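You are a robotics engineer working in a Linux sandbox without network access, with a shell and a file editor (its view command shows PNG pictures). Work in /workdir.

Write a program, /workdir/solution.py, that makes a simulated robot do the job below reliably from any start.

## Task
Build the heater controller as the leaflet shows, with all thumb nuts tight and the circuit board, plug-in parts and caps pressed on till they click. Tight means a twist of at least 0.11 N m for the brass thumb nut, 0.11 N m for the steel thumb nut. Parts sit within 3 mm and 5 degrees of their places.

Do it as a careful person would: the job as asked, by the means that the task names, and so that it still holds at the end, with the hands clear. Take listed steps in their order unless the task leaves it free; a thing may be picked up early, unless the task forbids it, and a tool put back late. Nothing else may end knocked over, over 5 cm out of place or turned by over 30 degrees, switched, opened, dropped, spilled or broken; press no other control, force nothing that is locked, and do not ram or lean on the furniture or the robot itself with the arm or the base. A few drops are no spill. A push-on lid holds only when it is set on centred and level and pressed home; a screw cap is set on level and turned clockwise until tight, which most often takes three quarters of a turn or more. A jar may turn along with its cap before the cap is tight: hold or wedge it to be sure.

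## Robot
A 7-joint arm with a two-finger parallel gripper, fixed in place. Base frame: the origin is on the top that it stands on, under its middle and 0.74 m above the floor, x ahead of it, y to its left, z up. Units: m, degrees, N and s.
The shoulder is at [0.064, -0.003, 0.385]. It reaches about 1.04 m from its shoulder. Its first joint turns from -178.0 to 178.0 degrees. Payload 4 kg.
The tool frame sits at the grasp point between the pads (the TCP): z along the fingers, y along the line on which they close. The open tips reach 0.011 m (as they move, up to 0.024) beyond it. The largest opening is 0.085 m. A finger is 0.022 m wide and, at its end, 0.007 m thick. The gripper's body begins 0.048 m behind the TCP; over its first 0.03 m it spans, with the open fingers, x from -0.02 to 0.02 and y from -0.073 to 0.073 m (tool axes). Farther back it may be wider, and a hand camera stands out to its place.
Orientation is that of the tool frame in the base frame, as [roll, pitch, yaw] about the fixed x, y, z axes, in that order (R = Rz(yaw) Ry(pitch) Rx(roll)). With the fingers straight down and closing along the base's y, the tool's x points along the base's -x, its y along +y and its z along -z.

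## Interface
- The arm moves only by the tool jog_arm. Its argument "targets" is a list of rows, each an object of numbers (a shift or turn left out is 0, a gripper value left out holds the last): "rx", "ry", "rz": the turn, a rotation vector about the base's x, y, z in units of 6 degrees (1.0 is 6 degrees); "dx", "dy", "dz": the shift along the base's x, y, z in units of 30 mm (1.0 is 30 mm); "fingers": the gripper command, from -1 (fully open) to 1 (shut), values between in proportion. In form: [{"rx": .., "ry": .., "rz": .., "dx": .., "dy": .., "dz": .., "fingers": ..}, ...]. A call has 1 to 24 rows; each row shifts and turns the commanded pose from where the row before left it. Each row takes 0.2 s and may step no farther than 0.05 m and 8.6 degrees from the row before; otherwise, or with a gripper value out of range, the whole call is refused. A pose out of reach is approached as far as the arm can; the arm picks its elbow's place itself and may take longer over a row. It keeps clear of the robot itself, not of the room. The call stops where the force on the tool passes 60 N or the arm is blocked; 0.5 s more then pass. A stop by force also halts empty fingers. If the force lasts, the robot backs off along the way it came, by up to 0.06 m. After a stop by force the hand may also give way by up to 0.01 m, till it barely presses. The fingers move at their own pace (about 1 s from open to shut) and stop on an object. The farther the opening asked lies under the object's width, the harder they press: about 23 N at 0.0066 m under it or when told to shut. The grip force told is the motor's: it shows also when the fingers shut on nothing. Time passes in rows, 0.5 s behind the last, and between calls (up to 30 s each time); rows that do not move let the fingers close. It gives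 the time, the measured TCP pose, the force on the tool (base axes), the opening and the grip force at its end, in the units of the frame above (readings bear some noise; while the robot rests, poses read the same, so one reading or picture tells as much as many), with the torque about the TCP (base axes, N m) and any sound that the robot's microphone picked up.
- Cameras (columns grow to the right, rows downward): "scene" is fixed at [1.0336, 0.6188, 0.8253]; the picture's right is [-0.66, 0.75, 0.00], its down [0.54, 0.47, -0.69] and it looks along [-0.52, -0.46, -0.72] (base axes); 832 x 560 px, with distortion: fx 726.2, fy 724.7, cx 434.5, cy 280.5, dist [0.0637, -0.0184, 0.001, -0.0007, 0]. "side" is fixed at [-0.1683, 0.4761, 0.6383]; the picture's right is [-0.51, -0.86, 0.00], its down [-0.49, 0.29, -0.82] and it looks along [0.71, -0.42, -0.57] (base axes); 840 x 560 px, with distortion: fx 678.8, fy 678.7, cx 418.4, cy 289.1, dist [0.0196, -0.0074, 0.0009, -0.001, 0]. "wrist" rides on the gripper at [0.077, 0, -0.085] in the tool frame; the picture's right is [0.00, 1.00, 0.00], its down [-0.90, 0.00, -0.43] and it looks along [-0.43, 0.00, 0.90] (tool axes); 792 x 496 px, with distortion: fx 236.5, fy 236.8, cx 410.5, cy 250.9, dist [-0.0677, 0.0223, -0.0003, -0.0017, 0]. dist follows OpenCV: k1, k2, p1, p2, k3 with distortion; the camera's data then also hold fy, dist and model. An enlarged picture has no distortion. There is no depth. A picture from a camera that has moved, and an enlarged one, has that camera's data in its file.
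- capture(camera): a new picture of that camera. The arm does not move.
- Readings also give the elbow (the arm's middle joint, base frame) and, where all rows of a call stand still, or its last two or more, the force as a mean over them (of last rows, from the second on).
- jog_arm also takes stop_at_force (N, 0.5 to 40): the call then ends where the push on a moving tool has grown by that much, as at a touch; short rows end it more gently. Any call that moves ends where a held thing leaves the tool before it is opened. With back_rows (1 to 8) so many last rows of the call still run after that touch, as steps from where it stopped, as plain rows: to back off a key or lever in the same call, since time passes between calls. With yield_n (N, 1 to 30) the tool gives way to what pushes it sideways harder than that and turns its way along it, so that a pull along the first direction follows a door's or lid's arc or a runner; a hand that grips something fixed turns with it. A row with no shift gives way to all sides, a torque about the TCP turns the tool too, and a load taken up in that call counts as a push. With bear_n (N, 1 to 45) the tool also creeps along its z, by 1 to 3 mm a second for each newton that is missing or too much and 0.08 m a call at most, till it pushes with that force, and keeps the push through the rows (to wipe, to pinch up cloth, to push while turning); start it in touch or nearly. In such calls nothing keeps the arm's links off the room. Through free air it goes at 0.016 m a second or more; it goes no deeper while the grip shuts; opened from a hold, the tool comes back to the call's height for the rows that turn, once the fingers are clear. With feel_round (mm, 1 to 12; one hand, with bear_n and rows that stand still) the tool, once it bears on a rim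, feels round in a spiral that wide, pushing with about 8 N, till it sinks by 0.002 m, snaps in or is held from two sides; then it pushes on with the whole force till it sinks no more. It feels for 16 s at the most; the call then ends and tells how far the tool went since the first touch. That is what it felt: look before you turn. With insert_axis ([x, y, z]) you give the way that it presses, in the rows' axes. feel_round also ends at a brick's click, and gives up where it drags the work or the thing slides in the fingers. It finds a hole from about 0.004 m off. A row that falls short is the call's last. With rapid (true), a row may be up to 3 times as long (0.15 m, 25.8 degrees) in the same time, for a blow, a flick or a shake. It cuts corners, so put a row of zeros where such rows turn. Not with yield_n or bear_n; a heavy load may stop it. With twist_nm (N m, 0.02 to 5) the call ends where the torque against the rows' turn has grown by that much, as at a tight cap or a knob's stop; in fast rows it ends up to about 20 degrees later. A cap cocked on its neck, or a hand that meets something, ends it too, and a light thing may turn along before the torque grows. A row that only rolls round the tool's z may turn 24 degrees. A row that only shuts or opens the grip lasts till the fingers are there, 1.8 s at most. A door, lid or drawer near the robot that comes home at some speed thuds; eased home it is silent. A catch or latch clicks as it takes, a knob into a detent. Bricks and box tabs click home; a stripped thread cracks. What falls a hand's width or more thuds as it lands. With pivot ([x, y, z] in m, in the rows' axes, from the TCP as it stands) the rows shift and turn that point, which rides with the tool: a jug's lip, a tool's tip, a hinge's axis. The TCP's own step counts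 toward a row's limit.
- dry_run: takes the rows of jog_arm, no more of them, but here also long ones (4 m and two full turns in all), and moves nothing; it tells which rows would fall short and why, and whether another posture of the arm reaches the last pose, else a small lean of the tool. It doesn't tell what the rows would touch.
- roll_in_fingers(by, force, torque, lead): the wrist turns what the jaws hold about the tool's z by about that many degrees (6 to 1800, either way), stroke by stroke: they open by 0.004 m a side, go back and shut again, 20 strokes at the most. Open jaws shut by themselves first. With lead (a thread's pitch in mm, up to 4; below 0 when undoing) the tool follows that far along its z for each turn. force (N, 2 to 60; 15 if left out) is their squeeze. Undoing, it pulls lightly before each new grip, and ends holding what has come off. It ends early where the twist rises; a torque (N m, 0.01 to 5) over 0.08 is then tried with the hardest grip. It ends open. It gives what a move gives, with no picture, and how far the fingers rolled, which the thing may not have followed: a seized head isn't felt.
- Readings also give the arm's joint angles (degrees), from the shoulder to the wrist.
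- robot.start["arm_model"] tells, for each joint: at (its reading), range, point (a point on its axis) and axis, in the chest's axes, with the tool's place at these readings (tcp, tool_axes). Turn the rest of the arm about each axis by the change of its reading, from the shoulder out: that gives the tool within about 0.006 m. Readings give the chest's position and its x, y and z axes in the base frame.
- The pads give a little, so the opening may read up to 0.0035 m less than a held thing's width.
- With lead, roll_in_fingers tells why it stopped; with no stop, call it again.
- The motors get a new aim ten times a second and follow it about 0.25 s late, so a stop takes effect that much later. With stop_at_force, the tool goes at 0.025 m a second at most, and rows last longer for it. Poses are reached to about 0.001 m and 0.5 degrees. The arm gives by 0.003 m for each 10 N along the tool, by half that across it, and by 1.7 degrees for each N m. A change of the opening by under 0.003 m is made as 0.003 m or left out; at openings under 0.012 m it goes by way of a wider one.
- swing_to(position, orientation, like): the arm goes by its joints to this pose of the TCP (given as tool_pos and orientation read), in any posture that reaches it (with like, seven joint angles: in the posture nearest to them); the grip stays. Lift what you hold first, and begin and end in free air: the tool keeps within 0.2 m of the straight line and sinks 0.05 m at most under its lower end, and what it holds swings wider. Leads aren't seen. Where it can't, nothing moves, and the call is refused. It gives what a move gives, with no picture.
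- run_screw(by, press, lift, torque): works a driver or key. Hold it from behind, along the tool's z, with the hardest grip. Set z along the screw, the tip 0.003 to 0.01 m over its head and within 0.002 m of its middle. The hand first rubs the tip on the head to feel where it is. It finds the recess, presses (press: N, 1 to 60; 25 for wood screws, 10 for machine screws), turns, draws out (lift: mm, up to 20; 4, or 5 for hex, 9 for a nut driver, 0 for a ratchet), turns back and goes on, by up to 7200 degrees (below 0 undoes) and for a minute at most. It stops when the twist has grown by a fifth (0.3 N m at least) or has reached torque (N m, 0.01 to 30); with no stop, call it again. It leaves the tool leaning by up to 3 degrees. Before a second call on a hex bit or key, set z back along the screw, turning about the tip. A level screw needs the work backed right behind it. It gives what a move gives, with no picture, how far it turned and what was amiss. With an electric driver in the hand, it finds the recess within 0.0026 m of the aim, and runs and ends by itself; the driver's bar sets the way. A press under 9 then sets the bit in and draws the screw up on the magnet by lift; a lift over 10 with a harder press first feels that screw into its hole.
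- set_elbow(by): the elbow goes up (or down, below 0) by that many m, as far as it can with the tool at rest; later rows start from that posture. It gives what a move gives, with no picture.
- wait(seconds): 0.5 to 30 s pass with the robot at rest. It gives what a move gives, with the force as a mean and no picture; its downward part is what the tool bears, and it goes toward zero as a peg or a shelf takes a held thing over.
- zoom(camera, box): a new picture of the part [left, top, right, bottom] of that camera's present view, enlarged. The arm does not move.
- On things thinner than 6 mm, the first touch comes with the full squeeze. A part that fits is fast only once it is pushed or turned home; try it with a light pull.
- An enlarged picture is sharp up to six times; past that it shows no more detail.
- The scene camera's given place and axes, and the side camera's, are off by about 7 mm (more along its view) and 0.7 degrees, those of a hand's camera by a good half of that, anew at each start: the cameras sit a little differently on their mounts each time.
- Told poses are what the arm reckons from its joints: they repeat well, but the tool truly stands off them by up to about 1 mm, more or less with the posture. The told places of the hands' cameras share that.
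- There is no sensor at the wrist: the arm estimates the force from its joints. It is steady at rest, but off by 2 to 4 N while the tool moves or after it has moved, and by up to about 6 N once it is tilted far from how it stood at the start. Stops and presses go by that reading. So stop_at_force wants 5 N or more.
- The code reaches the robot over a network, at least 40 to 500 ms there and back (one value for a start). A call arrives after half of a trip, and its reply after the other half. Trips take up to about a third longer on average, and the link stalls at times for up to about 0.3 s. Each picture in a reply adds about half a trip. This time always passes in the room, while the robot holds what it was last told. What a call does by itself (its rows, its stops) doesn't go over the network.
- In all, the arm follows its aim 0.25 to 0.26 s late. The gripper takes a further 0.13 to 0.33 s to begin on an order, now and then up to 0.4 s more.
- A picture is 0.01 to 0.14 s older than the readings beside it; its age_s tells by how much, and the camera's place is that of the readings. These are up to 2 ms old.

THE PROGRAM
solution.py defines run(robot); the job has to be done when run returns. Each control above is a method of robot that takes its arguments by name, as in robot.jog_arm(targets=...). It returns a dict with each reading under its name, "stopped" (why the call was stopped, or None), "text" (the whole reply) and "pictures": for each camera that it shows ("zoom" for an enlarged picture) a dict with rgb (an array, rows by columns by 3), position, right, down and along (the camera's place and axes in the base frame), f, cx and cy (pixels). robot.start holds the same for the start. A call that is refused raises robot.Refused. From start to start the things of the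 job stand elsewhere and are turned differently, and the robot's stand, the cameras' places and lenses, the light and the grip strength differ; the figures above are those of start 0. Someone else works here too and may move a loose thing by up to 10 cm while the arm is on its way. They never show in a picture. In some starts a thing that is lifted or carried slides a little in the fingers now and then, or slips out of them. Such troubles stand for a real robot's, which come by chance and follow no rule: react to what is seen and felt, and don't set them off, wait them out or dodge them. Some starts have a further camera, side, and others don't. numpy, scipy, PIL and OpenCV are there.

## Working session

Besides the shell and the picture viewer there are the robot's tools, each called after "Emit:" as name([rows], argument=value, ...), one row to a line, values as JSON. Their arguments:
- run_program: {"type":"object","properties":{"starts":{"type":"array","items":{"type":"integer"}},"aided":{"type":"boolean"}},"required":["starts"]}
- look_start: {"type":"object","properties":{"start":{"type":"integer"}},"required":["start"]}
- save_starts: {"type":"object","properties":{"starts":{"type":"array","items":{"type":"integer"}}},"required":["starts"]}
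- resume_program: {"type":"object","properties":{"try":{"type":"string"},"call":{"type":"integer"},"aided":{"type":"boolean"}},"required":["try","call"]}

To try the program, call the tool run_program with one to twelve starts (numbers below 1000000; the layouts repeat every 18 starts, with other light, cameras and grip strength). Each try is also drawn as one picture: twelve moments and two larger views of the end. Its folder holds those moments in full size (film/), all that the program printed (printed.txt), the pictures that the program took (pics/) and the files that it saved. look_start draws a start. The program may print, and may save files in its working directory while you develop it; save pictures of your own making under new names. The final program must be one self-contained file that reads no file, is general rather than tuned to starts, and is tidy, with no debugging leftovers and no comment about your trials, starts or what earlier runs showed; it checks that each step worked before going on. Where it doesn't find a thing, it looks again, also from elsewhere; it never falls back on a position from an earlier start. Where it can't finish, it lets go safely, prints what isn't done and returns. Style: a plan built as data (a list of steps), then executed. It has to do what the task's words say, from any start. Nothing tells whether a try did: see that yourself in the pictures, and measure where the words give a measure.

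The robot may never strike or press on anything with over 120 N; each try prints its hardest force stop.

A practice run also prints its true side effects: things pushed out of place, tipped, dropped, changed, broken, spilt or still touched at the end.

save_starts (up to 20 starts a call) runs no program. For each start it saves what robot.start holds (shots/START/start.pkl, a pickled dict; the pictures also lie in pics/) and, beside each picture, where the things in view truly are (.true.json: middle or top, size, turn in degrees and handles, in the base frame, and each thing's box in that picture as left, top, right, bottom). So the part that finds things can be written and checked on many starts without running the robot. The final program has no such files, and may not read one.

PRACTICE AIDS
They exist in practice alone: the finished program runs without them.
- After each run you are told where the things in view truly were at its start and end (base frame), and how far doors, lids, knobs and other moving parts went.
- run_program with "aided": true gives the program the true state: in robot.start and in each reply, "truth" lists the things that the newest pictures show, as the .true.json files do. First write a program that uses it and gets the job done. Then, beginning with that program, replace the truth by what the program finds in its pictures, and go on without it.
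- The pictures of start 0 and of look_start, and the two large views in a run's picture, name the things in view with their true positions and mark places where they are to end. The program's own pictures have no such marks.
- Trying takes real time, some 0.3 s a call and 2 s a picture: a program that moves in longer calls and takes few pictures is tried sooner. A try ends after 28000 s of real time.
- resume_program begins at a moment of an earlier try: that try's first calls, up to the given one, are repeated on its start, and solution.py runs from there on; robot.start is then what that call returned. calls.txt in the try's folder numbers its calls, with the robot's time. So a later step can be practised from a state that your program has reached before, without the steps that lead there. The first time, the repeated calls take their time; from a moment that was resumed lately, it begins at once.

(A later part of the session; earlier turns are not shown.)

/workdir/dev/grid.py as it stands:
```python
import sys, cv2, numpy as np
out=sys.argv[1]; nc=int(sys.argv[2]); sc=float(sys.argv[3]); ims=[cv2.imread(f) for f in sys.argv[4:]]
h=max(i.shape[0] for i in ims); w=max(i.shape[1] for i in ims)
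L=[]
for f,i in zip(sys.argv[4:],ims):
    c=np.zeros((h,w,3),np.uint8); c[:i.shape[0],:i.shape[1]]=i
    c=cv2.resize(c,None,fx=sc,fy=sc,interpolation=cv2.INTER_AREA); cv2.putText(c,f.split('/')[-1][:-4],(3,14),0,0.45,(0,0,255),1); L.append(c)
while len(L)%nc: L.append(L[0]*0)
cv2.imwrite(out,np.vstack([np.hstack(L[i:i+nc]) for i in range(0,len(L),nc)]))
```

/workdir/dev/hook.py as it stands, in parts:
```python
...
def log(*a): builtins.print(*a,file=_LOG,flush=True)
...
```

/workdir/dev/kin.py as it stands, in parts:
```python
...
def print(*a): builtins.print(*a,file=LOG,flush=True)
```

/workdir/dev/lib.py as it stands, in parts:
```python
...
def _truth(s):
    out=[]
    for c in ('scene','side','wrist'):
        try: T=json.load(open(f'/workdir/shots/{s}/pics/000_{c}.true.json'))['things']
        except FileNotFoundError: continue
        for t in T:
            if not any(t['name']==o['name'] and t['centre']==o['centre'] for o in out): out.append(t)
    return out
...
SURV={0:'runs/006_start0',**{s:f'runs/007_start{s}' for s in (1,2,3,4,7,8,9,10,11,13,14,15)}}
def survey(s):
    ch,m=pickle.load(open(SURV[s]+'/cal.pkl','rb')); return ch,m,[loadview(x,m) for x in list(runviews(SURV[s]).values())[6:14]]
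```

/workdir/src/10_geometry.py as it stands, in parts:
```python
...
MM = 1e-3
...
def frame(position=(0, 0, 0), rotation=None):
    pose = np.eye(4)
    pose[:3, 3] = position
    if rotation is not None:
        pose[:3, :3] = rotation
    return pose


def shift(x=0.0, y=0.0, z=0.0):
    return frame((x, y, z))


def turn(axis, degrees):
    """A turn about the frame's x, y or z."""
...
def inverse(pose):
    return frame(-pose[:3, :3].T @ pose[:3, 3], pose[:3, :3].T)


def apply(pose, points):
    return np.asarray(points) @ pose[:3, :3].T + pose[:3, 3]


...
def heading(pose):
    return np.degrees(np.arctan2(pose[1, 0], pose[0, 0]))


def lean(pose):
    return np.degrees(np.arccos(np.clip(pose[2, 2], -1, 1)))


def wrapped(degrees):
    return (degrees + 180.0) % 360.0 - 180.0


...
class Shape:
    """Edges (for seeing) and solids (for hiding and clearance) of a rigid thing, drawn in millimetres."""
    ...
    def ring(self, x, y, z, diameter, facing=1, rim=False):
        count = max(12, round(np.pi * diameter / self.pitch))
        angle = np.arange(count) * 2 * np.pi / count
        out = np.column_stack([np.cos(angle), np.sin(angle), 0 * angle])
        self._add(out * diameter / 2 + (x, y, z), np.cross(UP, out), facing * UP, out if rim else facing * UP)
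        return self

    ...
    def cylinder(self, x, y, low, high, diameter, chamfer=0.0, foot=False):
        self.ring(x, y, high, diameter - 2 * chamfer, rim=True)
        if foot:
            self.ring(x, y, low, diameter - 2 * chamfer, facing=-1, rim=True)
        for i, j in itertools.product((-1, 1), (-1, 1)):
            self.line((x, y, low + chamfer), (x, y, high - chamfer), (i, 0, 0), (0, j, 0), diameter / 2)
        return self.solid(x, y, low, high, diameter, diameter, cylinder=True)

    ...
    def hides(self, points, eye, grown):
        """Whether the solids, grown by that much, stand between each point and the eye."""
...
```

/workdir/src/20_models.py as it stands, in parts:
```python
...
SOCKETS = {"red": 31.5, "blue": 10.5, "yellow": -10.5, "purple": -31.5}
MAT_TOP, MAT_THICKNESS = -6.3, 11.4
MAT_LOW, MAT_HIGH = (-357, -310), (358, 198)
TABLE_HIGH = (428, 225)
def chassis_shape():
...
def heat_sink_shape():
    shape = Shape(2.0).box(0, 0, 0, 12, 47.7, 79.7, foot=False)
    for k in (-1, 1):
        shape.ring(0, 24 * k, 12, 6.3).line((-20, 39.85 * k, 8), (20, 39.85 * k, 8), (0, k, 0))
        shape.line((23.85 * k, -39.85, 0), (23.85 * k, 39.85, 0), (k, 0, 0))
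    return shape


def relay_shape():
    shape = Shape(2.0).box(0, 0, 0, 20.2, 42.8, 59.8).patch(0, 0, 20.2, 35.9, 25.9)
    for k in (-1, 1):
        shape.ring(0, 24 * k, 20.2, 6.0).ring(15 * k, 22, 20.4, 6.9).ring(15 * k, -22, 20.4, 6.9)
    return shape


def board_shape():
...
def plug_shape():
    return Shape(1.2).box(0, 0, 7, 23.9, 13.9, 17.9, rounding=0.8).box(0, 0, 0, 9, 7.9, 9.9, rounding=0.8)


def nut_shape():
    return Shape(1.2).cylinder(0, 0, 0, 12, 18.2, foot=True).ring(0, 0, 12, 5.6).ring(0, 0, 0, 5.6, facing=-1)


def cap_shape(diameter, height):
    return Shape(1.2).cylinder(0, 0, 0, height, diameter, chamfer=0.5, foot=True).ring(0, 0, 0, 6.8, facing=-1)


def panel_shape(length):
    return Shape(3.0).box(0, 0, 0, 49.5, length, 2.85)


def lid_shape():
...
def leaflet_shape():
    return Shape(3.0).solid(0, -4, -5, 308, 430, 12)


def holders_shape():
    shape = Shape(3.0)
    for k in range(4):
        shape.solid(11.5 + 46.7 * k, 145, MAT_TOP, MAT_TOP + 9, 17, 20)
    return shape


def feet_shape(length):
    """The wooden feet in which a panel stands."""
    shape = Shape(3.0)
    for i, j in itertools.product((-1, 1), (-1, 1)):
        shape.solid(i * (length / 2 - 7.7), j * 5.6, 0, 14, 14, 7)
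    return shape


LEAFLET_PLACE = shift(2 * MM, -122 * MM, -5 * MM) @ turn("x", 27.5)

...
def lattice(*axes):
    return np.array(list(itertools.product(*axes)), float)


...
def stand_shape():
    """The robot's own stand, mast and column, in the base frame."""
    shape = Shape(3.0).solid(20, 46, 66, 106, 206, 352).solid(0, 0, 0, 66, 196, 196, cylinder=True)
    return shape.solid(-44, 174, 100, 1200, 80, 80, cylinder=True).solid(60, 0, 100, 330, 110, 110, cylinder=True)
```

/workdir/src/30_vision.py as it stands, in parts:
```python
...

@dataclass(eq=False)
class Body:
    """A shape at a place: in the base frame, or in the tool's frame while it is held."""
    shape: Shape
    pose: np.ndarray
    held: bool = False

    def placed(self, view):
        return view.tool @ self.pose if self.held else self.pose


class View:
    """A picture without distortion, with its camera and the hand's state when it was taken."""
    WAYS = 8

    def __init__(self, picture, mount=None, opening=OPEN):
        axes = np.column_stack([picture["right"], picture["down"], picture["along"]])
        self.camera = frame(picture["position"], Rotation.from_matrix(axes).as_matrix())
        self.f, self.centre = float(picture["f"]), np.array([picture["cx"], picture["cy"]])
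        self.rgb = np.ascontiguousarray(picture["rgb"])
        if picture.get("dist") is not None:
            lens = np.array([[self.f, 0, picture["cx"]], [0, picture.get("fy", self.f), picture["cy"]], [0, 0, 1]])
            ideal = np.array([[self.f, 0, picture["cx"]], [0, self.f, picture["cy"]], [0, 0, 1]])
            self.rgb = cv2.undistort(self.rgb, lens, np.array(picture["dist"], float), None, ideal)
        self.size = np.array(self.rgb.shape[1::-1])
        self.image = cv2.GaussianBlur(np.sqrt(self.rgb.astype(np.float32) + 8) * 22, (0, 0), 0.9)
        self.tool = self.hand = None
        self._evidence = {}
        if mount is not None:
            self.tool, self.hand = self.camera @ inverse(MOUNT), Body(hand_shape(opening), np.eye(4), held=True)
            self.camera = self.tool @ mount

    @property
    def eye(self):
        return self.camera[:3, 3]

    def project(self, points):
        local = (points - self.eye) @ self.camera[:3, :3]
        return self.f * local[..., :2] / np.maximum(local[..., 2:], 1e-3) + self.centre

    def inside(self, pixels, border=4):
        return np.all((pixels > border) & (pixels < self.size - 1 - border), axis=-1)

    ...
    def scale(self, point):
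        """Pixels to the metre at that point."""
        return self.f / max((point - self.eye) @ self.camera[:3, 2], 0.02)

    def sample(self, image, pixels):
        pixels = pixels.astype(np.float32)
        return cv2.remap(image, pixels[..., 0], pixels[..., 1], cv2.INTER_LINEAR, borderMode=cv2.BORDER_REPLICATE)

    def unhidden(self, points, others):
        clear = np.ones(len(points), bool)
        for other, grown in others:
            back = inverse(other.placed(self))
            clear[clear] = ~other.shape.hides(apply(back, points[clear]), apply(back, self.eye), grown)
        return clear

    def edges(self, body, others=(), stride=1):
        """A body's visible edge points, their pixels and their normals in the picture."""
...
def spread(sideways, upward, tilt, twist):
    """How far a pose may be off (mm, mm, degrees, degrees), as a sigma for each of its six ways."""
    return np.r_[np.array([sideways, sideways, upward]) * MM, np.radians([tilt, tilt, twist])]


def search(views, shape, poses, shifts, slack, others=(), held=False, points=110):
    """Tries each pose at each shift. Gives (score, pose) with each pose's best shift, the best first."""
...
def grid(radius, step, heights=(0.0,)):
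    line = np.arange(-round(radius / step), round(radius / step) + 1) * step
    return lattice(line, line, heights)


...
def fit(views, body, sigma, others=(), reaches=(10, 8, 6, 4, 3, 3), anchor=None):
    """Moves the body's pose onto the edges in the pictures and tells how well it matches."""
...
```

View /workdir/dev/t.png

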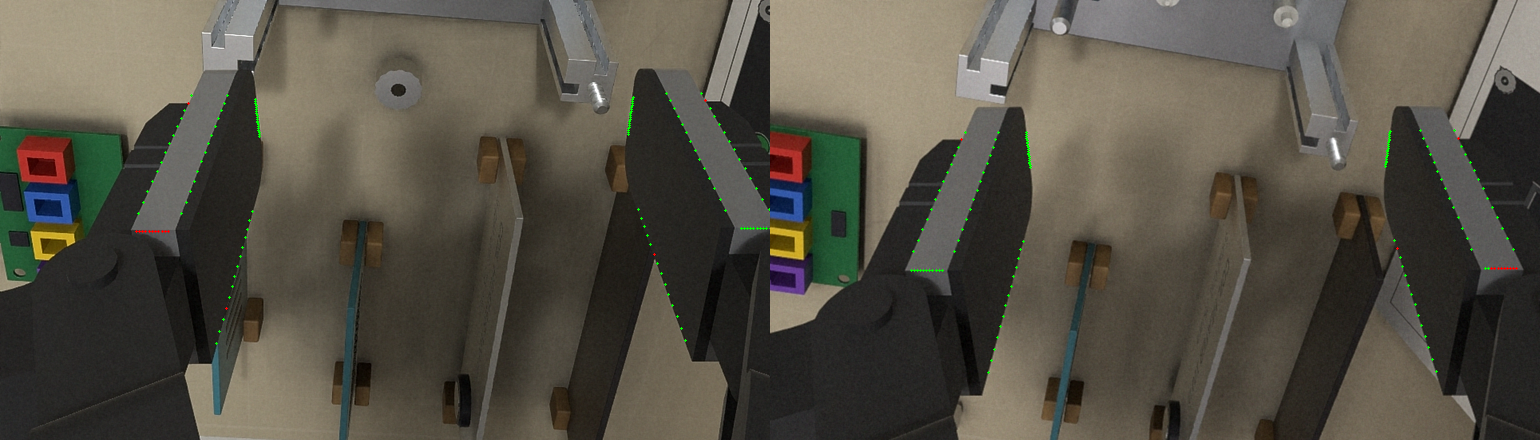

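```bash
cd /workdir; cat > dev/t1.py <<'E'
exec(open('/workdir/dev/lib.py').read())
import collections
D=collections.defaultdict(list)
def hsv(rgb): return cv2.cvtColor(np.float32(rgb).reshape(1,-1,3),cv2.COLOR_RGB2HSV)[0]
CAPS={1:((-.188,-.073),(-.08,.205)),2:((-.069,.141),(.172,.091)),3:((-.272,.101),(-.134,.019)),7:((.031,.166),(-.11,.206)),9:((.025,.109),(.049,.186)),10:((-.237,.212),(-.133,.018)),11:((-.302,.048),(-.129,.066)),13:((-.366,.205),(-.069,.187)),14:((-.283,.216),(-.048,.114)),15:((.177,.103),(-.015,.187))}
for s in SURV:
    ch,m,V=survey(s); P=apply(ch,lattice(np.arange(-.34,.35,.01),np.arange(.075,.19,.01),[-.0063])); C=[]
    for v in V:
        uv=v.project(P); k=v.inside(uv)
        if k.sum()>20: C.append(v.sample(v.rgb,uv[k][None])[0])
    mat=np.median(np.vstack(C),0); print(s,mat,[int(np.median(c[:,1])) for c in C],end=' | '); g=np.array([.75,.69,.57])/mat
    T=[(t['name'].split()[0]+t['name'].split()[-1][:3],np.array(t['centre'])+(0,0,0.004)) for t in _truth(s) if 'panel' not in t['name']]
    if s in CAPS: T+=[(n,apply(ch,(*p,.004))) for n,p in zip(('gcap','ocap'),CAPS[s])]
    T+=[('table',apply(ch,(.39,-.05,-.0177))),('foot',apply(ch,(-.2607,.0713,.008))),('teal',apply(ch,(-.172,.0657,.035))),('silverpanel',apply(ch,(-.235,-.041,.035))),('blackpanel',apply(ch,(-.235,-.098,.035))),('shadow',apply(ch,(-.235,-.07,-.006))),('lidplate',apply(ch,(.2,-.07,.004))),('boardg',apply(ch,(-.18,.12,.003)))]
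    for n,p in T:
        for v in V:
            if n in('teal','silverpanel','blackpanel') and abs((inverse(ch)@v.camera)[1,3]-(inverse(ch)@shift(*p))[1,3])<0.05: continue
            uv=v.project(p+lattice((-.004,0,.004),(-.004,0,.004),[0])*(0.2 if n in('teal','silverpanel','blackpanel') else 1))
            if v.inside(uv,10).all(): D[n].append(np.median(hsv(v.sample(v.rgb,uv[None])[0]*g),0))
print()
for n,a in D.items():
    a=np.array(a); a[:,0]=(a[:,0]+30)%360-30
    print(f'{n:12s}',len(a),'H',np.percentile(a[:,0],[0,5,50,95,100]).round(),'S',np.percentile(a[:,1],[0,5,50,95,100]).round(2),'V',np.percentile(a[:,2],[0,5,50,95,100]).round(2))
E
python3 dev/t1.py
```

```text
0 [159. 151. 131.] [137, 132, 154, 157, 170, 176, 168, 136] | 1 [176. 161. 138.] [149, 143, 170, 180, 194, 187, 166, 142] | 2 [147. 134. 109.] [121, 134, 133, 143, 148, 143, 132, 132] | 3 [155. 147. 125.] [134, 132, 149, 155, 169, 177, 143, 140] | 4 [154. 144. 122.] [135, 134, 155, 142, 158, 163, 153, 140] | 7 [148. 138. 116.] [124, 116, 144, 147, 158, 148, 134, 145] | 8 [151. 143. 120.] [138, 129, 139, 153, 171, 155, 153, 140] | 9 [141. 138. 125.] [108, 131, 143, 155, 161, 142, 137, 130] | 10 [148. 138. 119.] [139, 130, 127, 155, 155, 142, 143, 147] | 11 [174. 158. 135.] [152, 155, 175, 164, 185, 200, 179, 142] | 13 [181. 164. 141.] [155, 156, 155, 186, 201, 183, 171, 158] | 14 [129. 116.  97.] [102, 101, 117, 132, 145, 121, 120, 122] | 15 [141. 125.  97.] [121, 118, 118, 124, 147, 140, 140, 131] | 
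goldsin      21 H [42. 42. 48. 68. 69.] S [0.1  0.14 0.51 0.73 0.74] V [0.97 1.   1.14 1.36 1.49]
whiterel     32 H [ 84. 221. 222. 224. 225.] S [0.03 0.2  0.39 0.58 0.6 ] V [0.6  0.61 0.75 0.91 1.11]
blacklid     33 H [ 38.  59. 210. 255. 264.] S [0.01 0.02 0.03 0.06 0.12] V [0.16 0.22 0.4  0.62 1.1 ]
brassnut     59 H [37. 39. 40. 45. 53.] S [0.52 0.64 0.78 0.84 0.85] V [0.35 0.38 0.59 1.22 1.35]
greenboa     38 H [ 47.  48. 109. 210. 220.] S [0.42 0.43 0.62 0.74 0.76] V [0.24 0.32 0.57 0.85 0.9 ]
redfus       31 H [2. 2. 3. 4. 4.] S [0.55 0.56 0.68 0.76 0.76] V [0.78 0.8  0.89 0.96 0.97]
bluemod      29 H [219. 220. 221. 223. 223.] S [0.43 0.48 0.61 0.67 0.68] V [0.72 0.74 0.81 0.92 0.96]
yellowcap    32 H [44. 45. 46. 48. 50.] S [0.55 0.62 0.72 0.8  0.82] V [0.84 0.9  1.03 1.14 1.15]
purplemod    27 H [267. 269. 271. 274. 275.] S [0.34 0.38 0.52 0.57 0.59] V [0.58 0.62 0.72 0.79 0.82]
steelnut     59 H [ 20.  25.  40.  89. 256.] S [0.02 0.02 0.07 0.16 0.17] V [0.32 0.38 0.6  1.07 1.34]
table        26 H [39. 40. 45. 68. 73.] S [0.06 0.06 0.08 0.1  0.1 ] V [0.97 0.99 1.05 1.11 1.12]
foot         34 H [ 30.  31. 132. 162. 164.] S [0.14 0.15 0.27 0.49 0.5 ] V [0.21 0.22 0.29 0.41 0.43]
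teal         44 H [147. 151. 170. 186. 189.] S [0.13 0.21 0.27 0.34 0.35] V [0.25 0.26 0.33 0.53 0.65]
silverpanel  17 H [35. 37. 40. 42. 42.] S [0.08 0.15 0.24 0.26 0.27] V [0.51 0.52 0.55 0.65 0.71]
blackpanel   12 H [21. 23. 31. 39. 39.] S [0.12 0.12 0.25 0.29 0.3 ] V [0.14 0.14 0.15 0.25 0.28]
shadow       40 H [35. 36. 39. 41. 43.] S [0.22 0.23 0.24 0.26 0.27] V [0.35 0.39 0.49 0.6  0.62]
lidplate     40 H [-19. -13.  22.  46. 323.] S [0.03 0.03 0.06 0.11 0.12] V [0.2  0.21 0.31 0.45 0.47]
boardg       40 H [113. 121. 131. 139. 140.] S [0.18 0.21 0.35 0.62 0.64] V [0.38 0.39 0.46 0.61 0.63]
gcap         26 H [115. 122. 128. 131. 131.] S [0.26 0.4  0.51 0.57 0.57] V [0.37 0.5  0.65 0.77 0.77]
ocap         26 H [18. 19. 20. 22. 23.] S [0.61 0.62 0.74 0.81 0.82] V [0.73 0.77 0.91 1.01 1.03]
```

```bash
cd /workdir; python3 dev/grid.py dev/t.png 2 0.9 runs/005_start0/pan0.png runs/005_start0/pan1.png runs/005_start0/pan2.png runs/005_start0/pcb1.png; cat dev/meas.py | head -60; cat dev/m_small.py | head -30
```

```text
import pickle, glob, sys
exec(open('/workdir/src/10_geometry.py').read())
from scipy.optimize import least_squares
s_,c_=np.sin(np.radians(25.5)),np.cos(np.radians(25.5))
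MOUNT=frame((0.0768,0,-0.0847),np.array([[0,1,0],[-c_,0,-s_],[-s_,0,c_]]).T)
def tip(w): return 0.011+np.sqrt(.0575**2-(.037-(.0854-w)/2)**2)-.044
def grip_shape(w):
    s=Shape(3); t=tip(w)/MM; h=w/2/MM
    for k in (-1,1):
        s.solid(0,k*(h+4),t-38,t,22,8).solid(0,k*(h+12),t-50,t-6,15,16).solid(0,k*(h/2+25),-75,t-38,40,h+50)
    return s.solid(0,0,-150,-62,75,85)
class V:
    def __init__(s,f):
        c=pickle.load(open(f,'rb')); s.name=f; s.c=c
        R=Rotation.from_matrix(np.column_stack([c['right'],c['down'],c['along']])).as_matrix()
        s.tool=frame(c['position'],R)@inverse(MOUNT); s.f=c['f']; s.cx=c['cx']; s.cy=c['cy']; s.rgb=c['rgb']; s.w=c['width']
        if 'dist' in c:
            K=np.array([[c['f'],0,c['cx']],[0,c['fy'],c['cy']],[0,0,1]]); K2=K.copy(); K2[1,1]=c['f']
            s.rgb=cv2.undistort(s.rgb,K,np.array(c['dist']),None,K2)
        s.img=cv2.GaussianBlur(s.rgb.astype(np.float32),(0,0),0.8)
    def proj(s,cam,P):
        q=apply(inverse(cam),P); return s.f*q[:,:2]/q[:,2:]+(s.cx,s.cy)
def search(v,uv,n,S):
    off=np.arange(-S,S+1,dtype=float); t=np.column_stack([-n[:,1],n[:,0]]); pr=0
    for k in (-1.5,0,1.5):
        g=(uv[:,None]+off[None,:,None]*n[:,None]+k*t[:,None]).astype(np.float32)
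        pr=pr+cv2.remap(v.img,g[...,0],g[...,1],cv2.INTER_LINEAR,borderMode=cv2.BORDER_REPLICATE)/3
    m=np.linalg.norm(pr[:,2:]-pr[:,:-2],axis=2)/2; o=off[2:-2]
    a,b,c=m[:,:-2],m[:,1:-1],m[:,2:]
    pk=(b>a)&(b>=c)&(b>3.0); sub=0.5*(a-c)/np.where(pk,a-2*b+c,-1)
    sc=np.where(pk,np.sqrt(b)*np.exp(-0.5*(o/(S/2.0))**2),0); i=sc.argmax(1); r=np.arange(len(uv))
    return o[i]+sub[r,i], sc[r,i]>0
def measure(build,par,free,views,X0=np.zeros(6),freeX=False,scales=(12,8,6,5,4,4),vs=(0.0005,0.001),out=None,hand=None):
    """build(par)->list of (shape,pose); hand(par,w)-> shape in tool frame"""
    par=dict(par); X=np.array(X0,float); dv=np.zeros((len(views),6))
    def cam(i,X,dv): return nudged(views[i].tool,dv[i])@nudged(MOUNT,X)
    def pts(items,p,i,X,dv,eyes=None):
        c=cam(i,X,dv); it=list(items)
        if hand: it=it+[(hand(p,views[i].w),nudged(views[i].tool,dv[i]))]
        o=[(sh.outline(apply(inverse(T),c[:3,3])),T) for sh,T in it]
        return c,np.vstack([apply(T,a[0]) for a,T in o]),np.vstack([a[1]@T[:3,:3].T for a,T in o]),np.concatenate([a[2] for a,T in o]),it
    global round
    import builtins
    for S in scales:
        counts=[]
        def rec(x): counts.append(builtins.round(x)); return counts[-1]
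        round=rec; items=build(par); frozen=list(counts); round=builtins.round
        def rebuild(p):
            global round
            it=iter(frozen); round=lambda x: next(it); r=build(p); round=builtins.round; return r
        C=[]
        for i,v in enumerate(views):
            c,P,D,ok,it=pts(items,par,i,X,dv); nown=sum(len(s.edges) for s,T in items)
            for sh,T in it: ok&=~sh.hides(apply(inverse(T),P),apply(inverse(T),c[:3,3]),-0.0003)
            ok[:nown]&=~grip_shape(v.w).hides(apply(inverse(v.tool),P[:nown]),apply(inverse(v.tool),c[:3,3]),0.002)
            uv=v.proj(c,P); t=v.proj(c,P+1e-3*D)-uv; ok&=np.linalg.norm(t,axis=1)>0.25*v.f*1e-3/np.linalg.norm(P-c[:3,3],axis=1); t=unit(t); n=np.column_stack([-t[:,1],t[:,0]])
            H,W=v.img.shape[:2]; ok&=(uv[:,0]>3)&(uv[:,0]<W-3)&(uv[:,1]>3)&(uv[:,1]<H-3)&(apply(inverse(c),P)[:,2]>0.02)
            idx=np.flatnonzero(ok)
            if len(idx)==0: C.append((idx,np.zeros((0,2)),np.zeros((0,2)),uv[idx],np.zeros(0,bool))); continue
            d,g=search(v,uv[idx],n[idx],S+2)
exec(open('/workdir/dev/meas.py').read())
bp,X=pickle.load(open('dev/base_par2.pkl','rb'))
def G(p): return type('G',(),p)
D='runs/005_start0/'; E='runs/004_start0/'
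which=sys.argv[1:]
def ray(f,u,v_,z=None):
    v=V(f); c=v.tool@nudged(MOUNT,X); r=c[:3,:3]@[(u-v.cx)/v.f,(v_-v.cy)/v.f,1]
    return np.round((c[:3,3]+r*(z*MM-c[2,3])/r[2])*1e3,1) if z is not None else (c[:3,3],unit(r))
if 'plug' in which:
    def b(p):
        g=G(p); s=Shape(1.0).box(0,0,-g.h,0,g.L,g.W,rounding=g.r).box(0,0,-g.H,-g.h+2,g.l,g.w,rounding=g.r2)
        return [(s,at(p,'P')@turn('y',90)@shift(z=0.008))]
    for P0,vs in [(dict(Px=509.,Py=103.,Pa=80.),[E+'plug0.pkl',E+'plug1.pkl',D+'hold0.pkl',D+'hold1.pkl',D+'hold2.pkl']),(dict(Px=391.,Py=129.5,Pa=142.),[D+f'pcb{i}.pkl' for i in range(4)]+[E+'pcb0.pkl',E+'pcb1.pkl'])]:
        p=dict(P0,Pz=18.,h=17.,L=14.,W=18.,r=0.8,H=24.,l=8.,w=10.,r2=0.8); vs=[V(f) for f in vs]
        p,_,_=measure(b,p,['Px','Py','Pa'],vs,X,scales=(24,16,10,8),vs=(0.0002,0.0005))
        p,_,dv=measure(b,p,[k for k in p if k not in('r','r2')],vs,X,scales=(12,10,8,6,5,4,3),out='dev/og',vs=(0.0002,0.0005))
if 'cyl' in which:
    def b(p):
        g=G(p); s=Shape(1.0).cylinder(0,0,0,g.h,g.d,g.c)
        if 'hd' in p: s.ring(0,0,g.h,g.hd)
        return [(s,at(p,'P'))]
    pv=[D+f'pcb{i}.pkl' for i in range(4)]+[E+'pcb0.pkl',E+'pcb1.pkl']
    print(ray(D+'pcb3.pkl',1436-792,435,25),ray(E+'relay0.pkl',636,386,25))
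    for nm,p,vs in [('n',dict(Px=352.,Py=183.5,Pz=11.,h=12.,d=17.5,c=0.,hd=5.),pv),('o',dict(Px=218.5,Py=182.5,Pz=11.4,h=16.,d=28.,c=1.),[D+'pcb3.pkl',D+'pan1.pkl',D+'pan2.pkl',D+'fz85.pkl',D+'stand.pkl']),('gr',dict(Px=677.,Py=179.5,Pz=11.4,h=16.,d=20.,c=1.),[E+'relay0.pkl',E+'relay1.pkl',D+'hold0.pkl',D+'hold1.pkl',D+'hold2.pkl',D+'relay2.pkl'])]:
        vs=[V(f) for f in vs]
        p,_,_=measure(b,p,['Px','Py','h','d'],vs,X,scales=(24,16,10,8),vs=(0.0002,0.0005))
        p,_,dv=measure(b,p,[k for k in p if k!='Pz'],vs,X,scales=(8,6,5,4,3),out='dev/oc'+nm,vs=(0.0002,0.0005))
if 'pan' in which:
    def b(p):
        g=G(p); o=[]
```

View /workdir/dev/t.png

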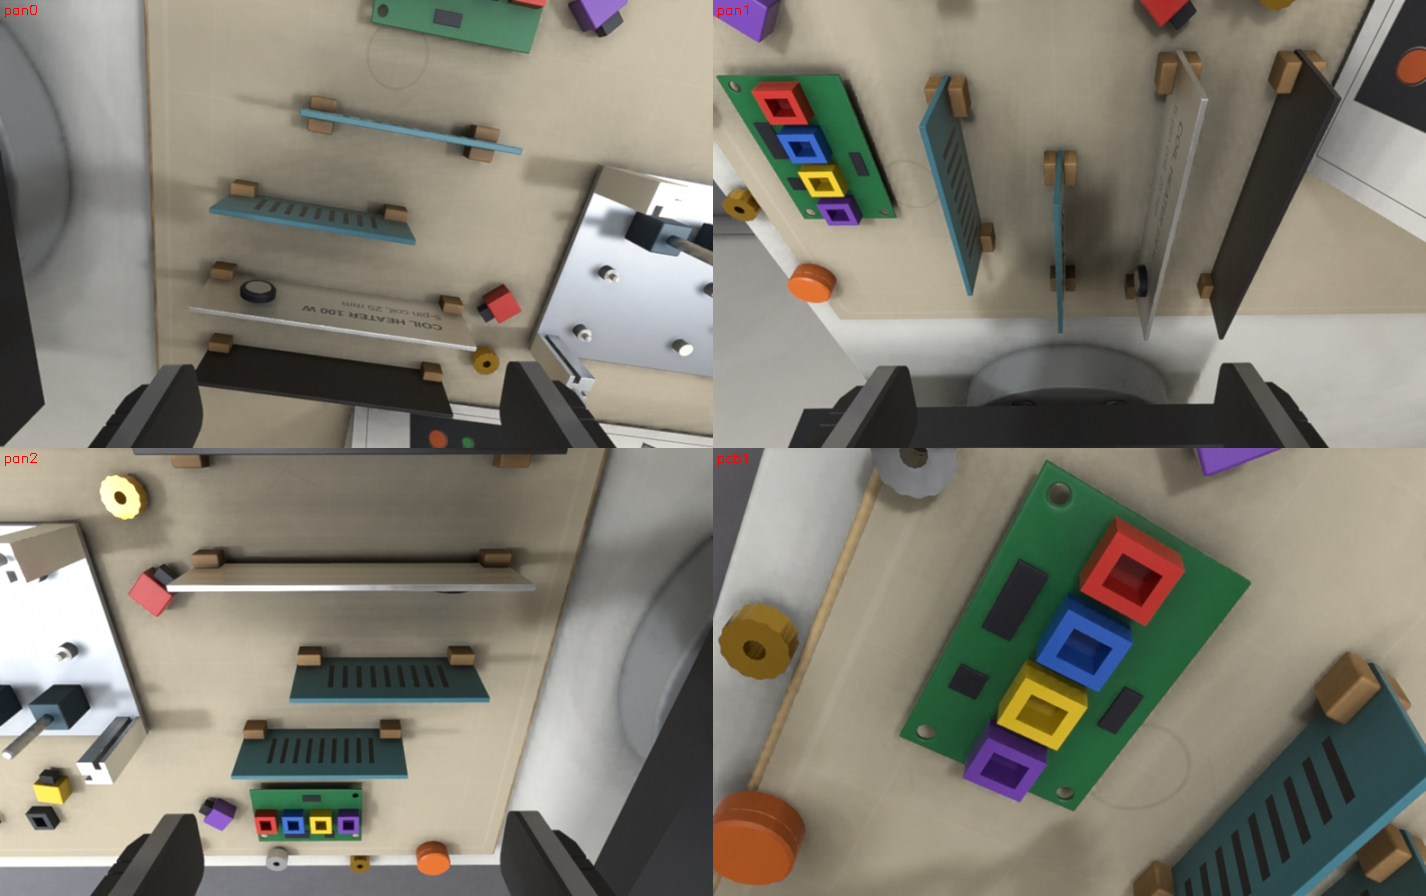

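```bash
cd /workdir; python3 - <<'E'
s=open('src/20_models.py').read()
s=s.replace('''    return Shape(1.2).cylinder(0, 0, 0, 12, 18.2, foot=True).ring(0, 0, 12, 5.6).ring(0, 0, 0, 5.6, facing=-1)
''','''    shape = Shape(1.2).cylinder(0, 0, 2.6, 12, 18.0, foot=True).ring(0, 0, 12, 5.6).ring(0, 0, 0, 5.6, facing=-1)
    return shape.cylinder(0, 0, 0, 3.6, 10.0, foot=True)
''')
s=s.replace('''LEAFLET_PLACE =''','''@dataclass(eq=False)
class Kind:
    """What a sort of part looks like and how it may lie."""
    shape: Shape
    colour: tuple                   # least and greatest hue, saturation and value, in the light of MAT_COLOUR
    patch: float                    # radius of the coloured patch that it shows from above, mm
    symmetry: int                   # how many like places it has in a turn about its z; 0 for a round part
    rests: tuple = (("x", 0),)      # the turns that bring it from upright to each way that it may lie
    perch: float = 0.0              # how high its holder keeps it over the mat, mm

    def __post_init__(self):
        corners = self.shape.corners()
        self.middle = (corners.min(0) + corners.max(0)) / 2
        self.radius = np.linalg.norm(self.shape.edges[:, :3] - self.middle, axis=1).max()


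MAT_COLOUR = np.array([0.75, 0.69, 0.57])
COLOURS = {
    "red": (-14, 11, 0.4, 1, 0.25, 3), "orange": (12, 29, 0.5, 1, 0.35, 3), "brass": (33, 66, 0.45, 1, 0.25, 3),
    "yellow": (38, 62, 0.45, 1, 0.4, 3), "gold": (35, 75, 0.05, 1, 0.7, 3), "green": (100, 152, 0.17, 1, 0.15, 3),
    "teal": (140, 215, 0.1, 1, 0.1, 3), "blue": (205, 240, 0.25, 1, 0.2, 3), "purple": (252, 295, 0.22, 1, 0.2, 3),
    "steel": (-30, 330, 0, 0.17, 0.15, 3), "black": (-30, 330, 0, 0.2, 0, 0.6), "silver": (-30, 330, 0, 0.35, 0.4, 3),
}
ANY_SIDE = (("x", 0), ("y", 90), ("x", 90), ("x", 180))
KINDS = {
    "lid": Kind(lid_shape(), COLOURS["black"], 60, 1, perch=8),
    "circuit board": Kind(board_shape(), COLOURS["green"], 27, 1, perch=7.7),
    "silver panel": Kind(panel_shape(166.8), COLOURS["silver"], 0, 2),
    "black panel": Kind(panel_shape(166.8), COLOURS["black"], 0, 2),
    "vent panel": Kind(panel_shape(106.5), COLOURS["teal"], 0, 2),
    "heat sink": Kind(heat_sink_shape(), COLOURS["gold"], 23, 2),
    "relay": Kind(relay_shape(), COLOURS["blue"], 13, 2),
    "orange cap": Kind(cap_shape(28, 16), COLOURS["orange"], 11, 0, ANY_SIDE),
    "green cap": Kind(cap_shape(18, 16), COLOURS["green"], 8, 0, ANY_SIDE),
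    **{f"{colour} plug": Kind(plug_shape(), COLOURS[colour], 8, 2, ANY_SIDE) for colour in SOCKETS},
    "brass nut": Kind(nut_shape(), COLOURS["brass"], 8, 0, ANY_SIDE),
    "steel nut": Kind(nut_shape(), COLOURS["steel"], 8, 0, ANY_SIDE),
}
LEAFLET_PLACE =''')
open('src/20_models.py','w').write(s)
E
cat > src/35_finder.py <<'E'


# -------------------------------------------------------------------------------- finding the parts

def in_colour(rgb, colour):
    hue, saturation, value = np.moveaxis(cv2.cvtColor(np.float32(rgb), cv2.COLOR_RGB2HSV), -1, 0)
    hue = (hue + 30) % 360 - 30
    return np.all([(low <= each) & (each <= high) for each, low, high in
                   zip((hue, saturation, value), colour[::2], colour[1::2])], axis=0)


def white_balance(views, chassis):
    """The gains that give the mat its usual colour."""
    points = apply(chassis, lattice(np.arange(-340, 350, 10), np.arange(75, 190, 10), [MAT_TOP]) * MM)
    pixels = [view.project(points) for view in views]
    colours = [view.sample(view.rgb, each[None])[0][view.inside(each)] for view, each in zip(views, pixels)]
    return MAT_COLOUR / np.median(np.vstack(colours), axis=0)


class TopView:
    """Pictures laid flat on the bench, to pick out the spots where a part may lie."""
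    CELL, HEIGHT, CORNER = 1.5 * MM, (MAT_TOP + 10) * MM, np.array([-0.45, -0.33])

    def __init__(self, views, chassis, gains):
        self.views, self.chassis = views, chassis
        xs, ys = np.meshgrid(*(np.arange(low, high * MM + 0.005, self.CELL) for low, high in zip(self.CORNER, TABLE_HIGH)))
        self.points = apply(chassis, np.dstack([xs, ys, np.full_like(xs, self.HEIGHT)]))
        self.images, self.free = [], []
        for view in views:
            pixels = view.project(self.points)
            blurred = cv2.GaussianBlur(view.rgb, (0, 0), max(0.5, 0.4 * self.CELL * view.f / view.eye[2]))
            self.images.append(np.float32(view.sample(blurred, pixels) * gains))
            self.free.append(np.uint8(view.inside(pixels)))
            self._cover(view, self.free[-1], view.hand)

    def _cover(self, view, free, body):
        eye = apply(inverse(self.chassis), view.eye)
        for corners in apply(inverse(self.chassis) @ body.placed(view), body.shape.corners()).reshape(-1, 8, 3):
            if corners[:, 2].min() < eye[2]:
                flat = eye + (corners - eye) * (eye[2] - self.HEIGHT) / np.maximum(eye[2] - corners[:, 2:], 0.02)
                hull = cv2.convexHull(np.int32(np.round((flat[:, :2] - self.CORNER) / self.CELL)))
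                cv2.fillConvexPoly(free, hull, 0)
                cv2.polylines(free, [hull], True, 0, 2)

    def cover(self, body):
        """Leaves out what this body hides."""
        for view, free in zip(self.views, self.free):
            self._cover(view, free, body)

    def spots(self, kind, count):
        """The likeliest places of a part of this kind."""
        radius = round(kind.patch * MM / self.CELL)
        disc = np.float32(cv2.getStructuringElement(cv2.MORPH_ELLIPSE, (2 * radius + 1,) * 2))
        total, seen = 0.0, 0.5
        for image, free in zip(self.images, self.free):
            mask = in_colour(image, kind.colour)
            if kind.colour is COLOURS["gold"]:
                mask &= in_colour(image, COLOURS["brass"]) | (image.max(2) > 1.2)
            response = cv2.filter2D(np.float32(mask & free), -1, disc / disc.sum())
            if kind.colour is COLOURS["steel"]:
                response = np.minimum(2 * response, 1) * self.roundness(image, free, radius + 2)
            total, seen = total + response * free, seen + free
        response, spots = cv2.GaussianBlur(np.float32(total / seen), (0, 0), radius / 3), []
        while len(spots) < count and response.max() > 0.06:
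            row, column = np.unravel_index(response.argmax(), response.shape)
            spots.append(self.points[row, column])
            cv2.circle(response, (int(column), int(row)), 2 * radius + 2, 0, -1)
        return spots

    @staticmethod
    def roundness(image, free, radius):
        """How much the edges round each cell run all ways, as they do round a small thing."""
        grey = np.log(image.mean(2) + 0.05)
        dx, dy = cv2.Sobel(grey, -1, 1, 0), cv2.Sobel(grey, -1, 0, 1)
        weight = cv2.erode(free, np.ones((3, 3))) / (dx * dx + dy * dy + 0.1)
        xx, yy, xy = (cv2.blur(each * weight, (2 * radius + 1,) * 2) for each in (dx * dx, dy * dy, dx * dy))
        return 2 * (xx + yy - np.hypot(xx - yy, 2 * xy))


def distinct(rotations, symmetry, degrees):
    """The rotations without those that give a part of this symmetry nearly the same look as an earlier one."""
    kept, limit = [], np.cos(np.radians(degrees))
    for rotation in rotations:
        if kept:
            x, _, z = np.einsum("nij,ij->jn", np.array(kept)[:, :3, :3], rotation[:3, :3])
            if np.any((z > limit) & ((symmetry == 0) | ((np.abs(x) if symmetry == 2 else x) > limit))):
                continue
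        kept.append(rotation)
    return kept


def standing_at(kind, rotation, spot, level, eye):
    """The part's pose in this rotation on that level, with its middle in line with the eye and the spot."""
    height = level - ((kind.shape.edges[:, :3] - kind.middle) @ rotation[2, :3]).min()
    return shift(*eye + (spot - eye) * (eye[2] - height) / (eye[2] - spot[2])) @ rotation @ shift(*-kind.middle)


def colour_share(views, body, colour, gains, others=()):
    """How much of what shows of the body's first solid has this colour."""
    solid, shares = body.shape.solids[0], []
    inner = solid[:3] + lattice(*[np.linspace(-0.6, 0.6, 5)] * 3) * solid[3:6]
    for view in views:
        points = apply(body.placed(view), inner)
        points = points[view.inside(view.project(points))]
        points = points[view.unhidden(points, [(other, 0) for other in (*others, view.hand)])]
        if len(points):
            shares += list(in_colour(view.sample(view.rgb, view.project(points)[None]) * gains, colour)[0])
    return np.mean(shares) if shares else 0.0


def best_fit(views, kind, poses, reach, others, tries, held=False):
    """Shifts each pose by up to reach onto the edges and fits the likeliest ones: (score, pose)."""
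    slack = max(reach / 6, 0.1 * kind.radius if kind.radius < 0.03 else 0.003)
    found = search(views, kind.shape, poses, grid(reach, slack * 0.7), slack, others, held, points=70)[:tries]
    results = [(0.0, poses[0])]
    for _, pose in found:
        body = Body(kind.shape, pose, held)
        results.append((refine(views, body, spread(3, 3, 8, 8), others, 2 * slack), body.pose))
    return max(results, key=lambda result: result[0])


def refine(views, body, sigma, others, miss):
    """Fits a body that may be off by miss."""
    first = np.clip(miss * max(view.scale(body.placed(view)[:3, 3]) for view in views), 4, 24)
    return fit(views, body, sigma, others, np.round(np.geomspace(first, 3, 7)).astype(int))


def recognise(views, kind, spot, levels, others, thorough=True):
    """Finds how a part of this kind lies near the spot, on one of these levels: (score, pose)."""
    eye = min((view.eye for view in views), key=lambda eye: np.linalg.norm(eye[:2] - spot[:2]))
    step, reach = np.clip(0.17 / kind.radius, 3, 15), 0.006 + 0.3 * kind.radius
    rests = distinct([turn("z", yaw) @ turn(*rest) for rest in kind.rests for yaw in np.arange(0, 360, step)],
                     kind.symmetry, step / 2)
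    poses = [standing_at(kind, rotation, spot, level, eye) for level in levels for rotation in rests]
    score, pose = best_fit(views, kind, poses, reach, others, 5)
    if thorough and score < 0.75 and len(kind.rests) > 1:
        anyhow = [frame(rotation=each) for each in Rotation.random(2500, 0).as_matrix()]
        poses = [standing_at(kind, rotation, apply(pose, kind.middle), min(levels), eye)
                 for rotation in distinct(anyhow, kind.symmetry, 20 if kind.symmetry else 14)]
        score, pose = max((score, pose), best_fit(views, kind, poses, 0.006, others, 10), key=lambda result: result[0])
    return score, pose


def find_panels(views, kind, chassis, others):
    """Scans the mat for upright panels of this kind's length: (score, pose) of each, the best first."""
    found = []
    for x, y, yaw in itertools.product(np.arange(-300, 301, 75), np.arange(-160, 161, 80), (0, 90)):
        pose = chassis @ shift(x * MM, y * MM, MAT_TOP * MM) @ turn("z", yaw)
        near = [view for view in views if view.inside(view.project(apply(pose, kind.middle)), 30)]
        if near:
            found += search(near, kind.shape, [pose], grid(0.042, 0.002), 0.002, points=60)
    results = []
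    for _, pose in sorted(found, key=lambda result: -result[0])[:10]:
        body = Body(kind.shape, pose)
        results.append((refine(views, body, spread(3, 0.5, 2, 2), others, 0.003), body.pose))
    return sorted(results, key=lambda result: -result[0])
E
cat > dev/t_find.py <<'E'
exec(open('/workdir/dev/lib.py').read())
NAME={'lid':'lid','circuit board':'board','heat sink':'sink','relay':'relay','red plug':'red','blue plug':'blue','yellow plug':'yellow','purple plug':'purple','brass nut':'brass','steel nut':'steel','silver panel':'silver','black panel':'mains','vent panel':'vent'}
for s in map(int,sys.argv[1:] or SURV):
    ch,m,V=survey(s); t0=time.time(); g=white_balance(V,ch); T=TopView(V,ch,g); known=[Body(chassis_shape(),ch),Body(holders_shape(),ch),Body(leaflet_shape(),ch@LEAFLET_PLACE)]
    for b in known+[Body(stand_shape(),np.eye(4))]: T.cover(b)
    T.cover(Body(Shape(3).solid(0,0,0,20,190,130),ch))
    lev=ch[2,3]+MAT_TOP*MM; o=[]
    for name,k in KINDS.items():
        n=2 if 'nut' in name or 'vent' in name else 1
        if k.patch==0:
            R=[]
            for sc,p in find_panels(V,k,ch,known):
                if all(np.linalg.norm(p[:3,3]-q[:3,3])>0.03 for _,q in R) and colour_share(V,Body(k.shape,p),k.colour,g,known)>0.3: R.append((sc,p))
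        else:
            R=[]
            for i,sp in enumerate(T.spots(k,n+(4 if 'steel' in name else 2))):
                l=apply(inverse(ch),sp)/MM; d=min((l[:2]-MAT_LOW).min(),(MAT_HIGH-l[:2]).min()); L=[lev+k.perch*MM]*int(d>-10)+[lev-0.0114]*int(d<5)
                vs=[v for v in V if v.inside(v.project(sp),10)]
                R.append(recognise(vs,k,sp,L,known,False))
            R.sort(key=lambda r:-r[0])
        for sc,p in R[:n]:
            c=apply(p,k.middle); tt=[t for t in _truth(s) if NAME.get(name,'?') in t['name']]; e=''
            if tt:
                t=min(tt,key=lambda t:np.linalg.norm(t['centre']-c)); dd=np.linalg.norm(t['centre'][:2]-c[:2])*1e3
                e=(f'!{dd:.0f}mm' if dd>4 else '')+(f'!t{lean(p):.0f}/{t["tilt"]}' if abs(lean(p)-t['tilt'])>6 else '')
                if name in('lid','circuit board') and abs(wrapped(heading(p)-t['yaw']-180))>3: e+='!yaw'
            else: e=f't{lean(p):.0f}'
            o.append(f'{name[:3]}{name.split()[-1][0]} {sc:.2f}{e}'); b=Body(k.shape,p); known.append(b); T.cover(b)
            if k.patch==0: T.cover(Body(feet_shape(2*k.shape.solids[0,3]/MM),p))
        o[-1]+=f'({R[n][0]:.2f})' if len(R)>n else '' if len(R)==n else ' MISSING '+name
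    print(s,f'{time.time()-t0:.0f}s',' '.join(o))
E
python3 dev/t_find.py 0 1 2 3 4 7 > /tmp/a & python3 dev/t_find.py 8 9 10 11 13 14 15 > /tmp/b; wait; cat /tmp/a /tmp/b
```

```text
0 67s lidl 0.91(0.34) cirb 0.90(0.29) silp 0.64!24mm(0.47) MISSING black panel MISSING vent panel heas 0.89(0.26) relr 0.94(0.18) orac 0.78t4(0.75) grec 0.82t3(0.44) redp 0.91(0.64) blup 0.83(0.63) yelp 0.79(0.51) purp 0.86(0.86) bran 0.93 bran 0.86(0.38) sten 0.77 sten 0.75(0.34)
8 71s lidl 0.92(0.26) cirb 0.89(0.59) silp 0.82(0.62) blap 0.64!25mm MISSING vent panel heas 0.84(0.39) relr 0.85(0.32) orac 0.84t5(0.34) grec 0.73t3(0.41) redp 0.87(0.82) blup 0.82(0.72) yelp 0.86(0.60) purp 0.82(0.82) bran 0.79 bran 0.65(0.36) sten 0.50!t83/90 sten 0.44!t84/43(0.42)
9 57s lidl 0.90(0.32) cirb 0.87(0.46) silp 0.87(0.60) blap 0.83(0.41) MISSING vent panel heas 0.80(0.37) relr 0.94(0.42) orac 0.84t3(0.53) grec 0.77t4(0.45) redp 0.86(0.85) blup 0.90(0.59) yelp 0.76(0.48) purp 0.83 bran 0.78 bran 0.64(0.43) sten 0.82 sten 0.58!t84/90(0.46)
10 57s lidl 0.88(0.41) cirb 0.89(0.28) silp 0.85(0.76) MISSING black panel venp 0.83 MISSING vent panel heas 0.95(0.47) relr 0.86(0.38) orac 0.84t3(0.31) grec 0.60t95(0.44) redp 0.83(0.50) blup 0.79(0.55) yelp 0.75(0.75) purp 0.83 bran 0.82 bran 0.66(0.32) sten 0.77 sten 0.75(0.42)
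11 73s lidl 0.95(0.34) cirb 0.83(0.29) silp 0.71!314mm(0.70) MISSING black panel MISSING vent panel heas 0.81(0.55) relr 0.82(0.12) orac 0.85t2(0.32) grec 0.80t6(0.43) redp 0.85(0.68) blup 0.86(0.84) yelp 0.85(0.53) purp 0.83(0.60) bran 0.86 bran 0.59(0.39) sten 0.83 sten 0.79(0.46)
13 71s lidl 0.84(0.41) cirb 0.84(0.23) silp 0.77!6mm(0.57) blap 0.35!472mm MISSING vent panel heas 0.81(0.44) relr 0.81(0.36) orac 0.80t2(0.40) grec 0.75t4(0.46) redp 0.88(0.87) blup 0.87(0.53) yelp 0.68!t12/90(0.46) purp 0.84(0.63) bran 0.82 bran 0.50!t10/90(0.26) sten 0.71 sten 0.63(0.45)
14 78s lidl 0.92(0.45) cirb 0.88(0.39) silp 0.88(0.60) MISSING black panel MISSING vent panel heas 0.84(0.45) relr 0.86(0.30) orac 0.84t4(0.32) grec 0.77t85(0.46) redp 0.83(0.67) blup 0.90(0.65) yelp 0.81(0.54) purp 0.86(0.82) bran 0.89 bran 0.87(0.54) sten 0.85 sten 0.82(0.46)
15 70s lidl 0.88(0.32) cirb 0.87(0.56) silp 0.82!5mm(0.74) blap 0.35!459mm venp 0.84 MISSING vent panel heas 0.83(0.57) relr 0.96(0.21) orac 0.89t7(0.34) grec 0.77t8 redp 0.89(0.89) blup 0.82(0.74) yelp 0.83(0.59) purp 0.84(0.71) bran 0.90 bran 0.82(0.38) sten 0.86!t1/180 sten 0.81(0.44)Traceback (most recent call last):
  File "/workdir/dev/t_find.py", line 19, in <module>
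    R.append(recognise(vs,k,sp,L,known,False))
             ~~~~~~~~~^^^^^^^^^^^^^^^^^^^^^^^
  File "/workdir/src/35_finder.py", line 130, in recognise
    eye = min((view.eye for view in views), key=lambda eye: np.linalg.norm(eye[:2] - spot[:2]))
ValueError: min() iterable argument is empty
```

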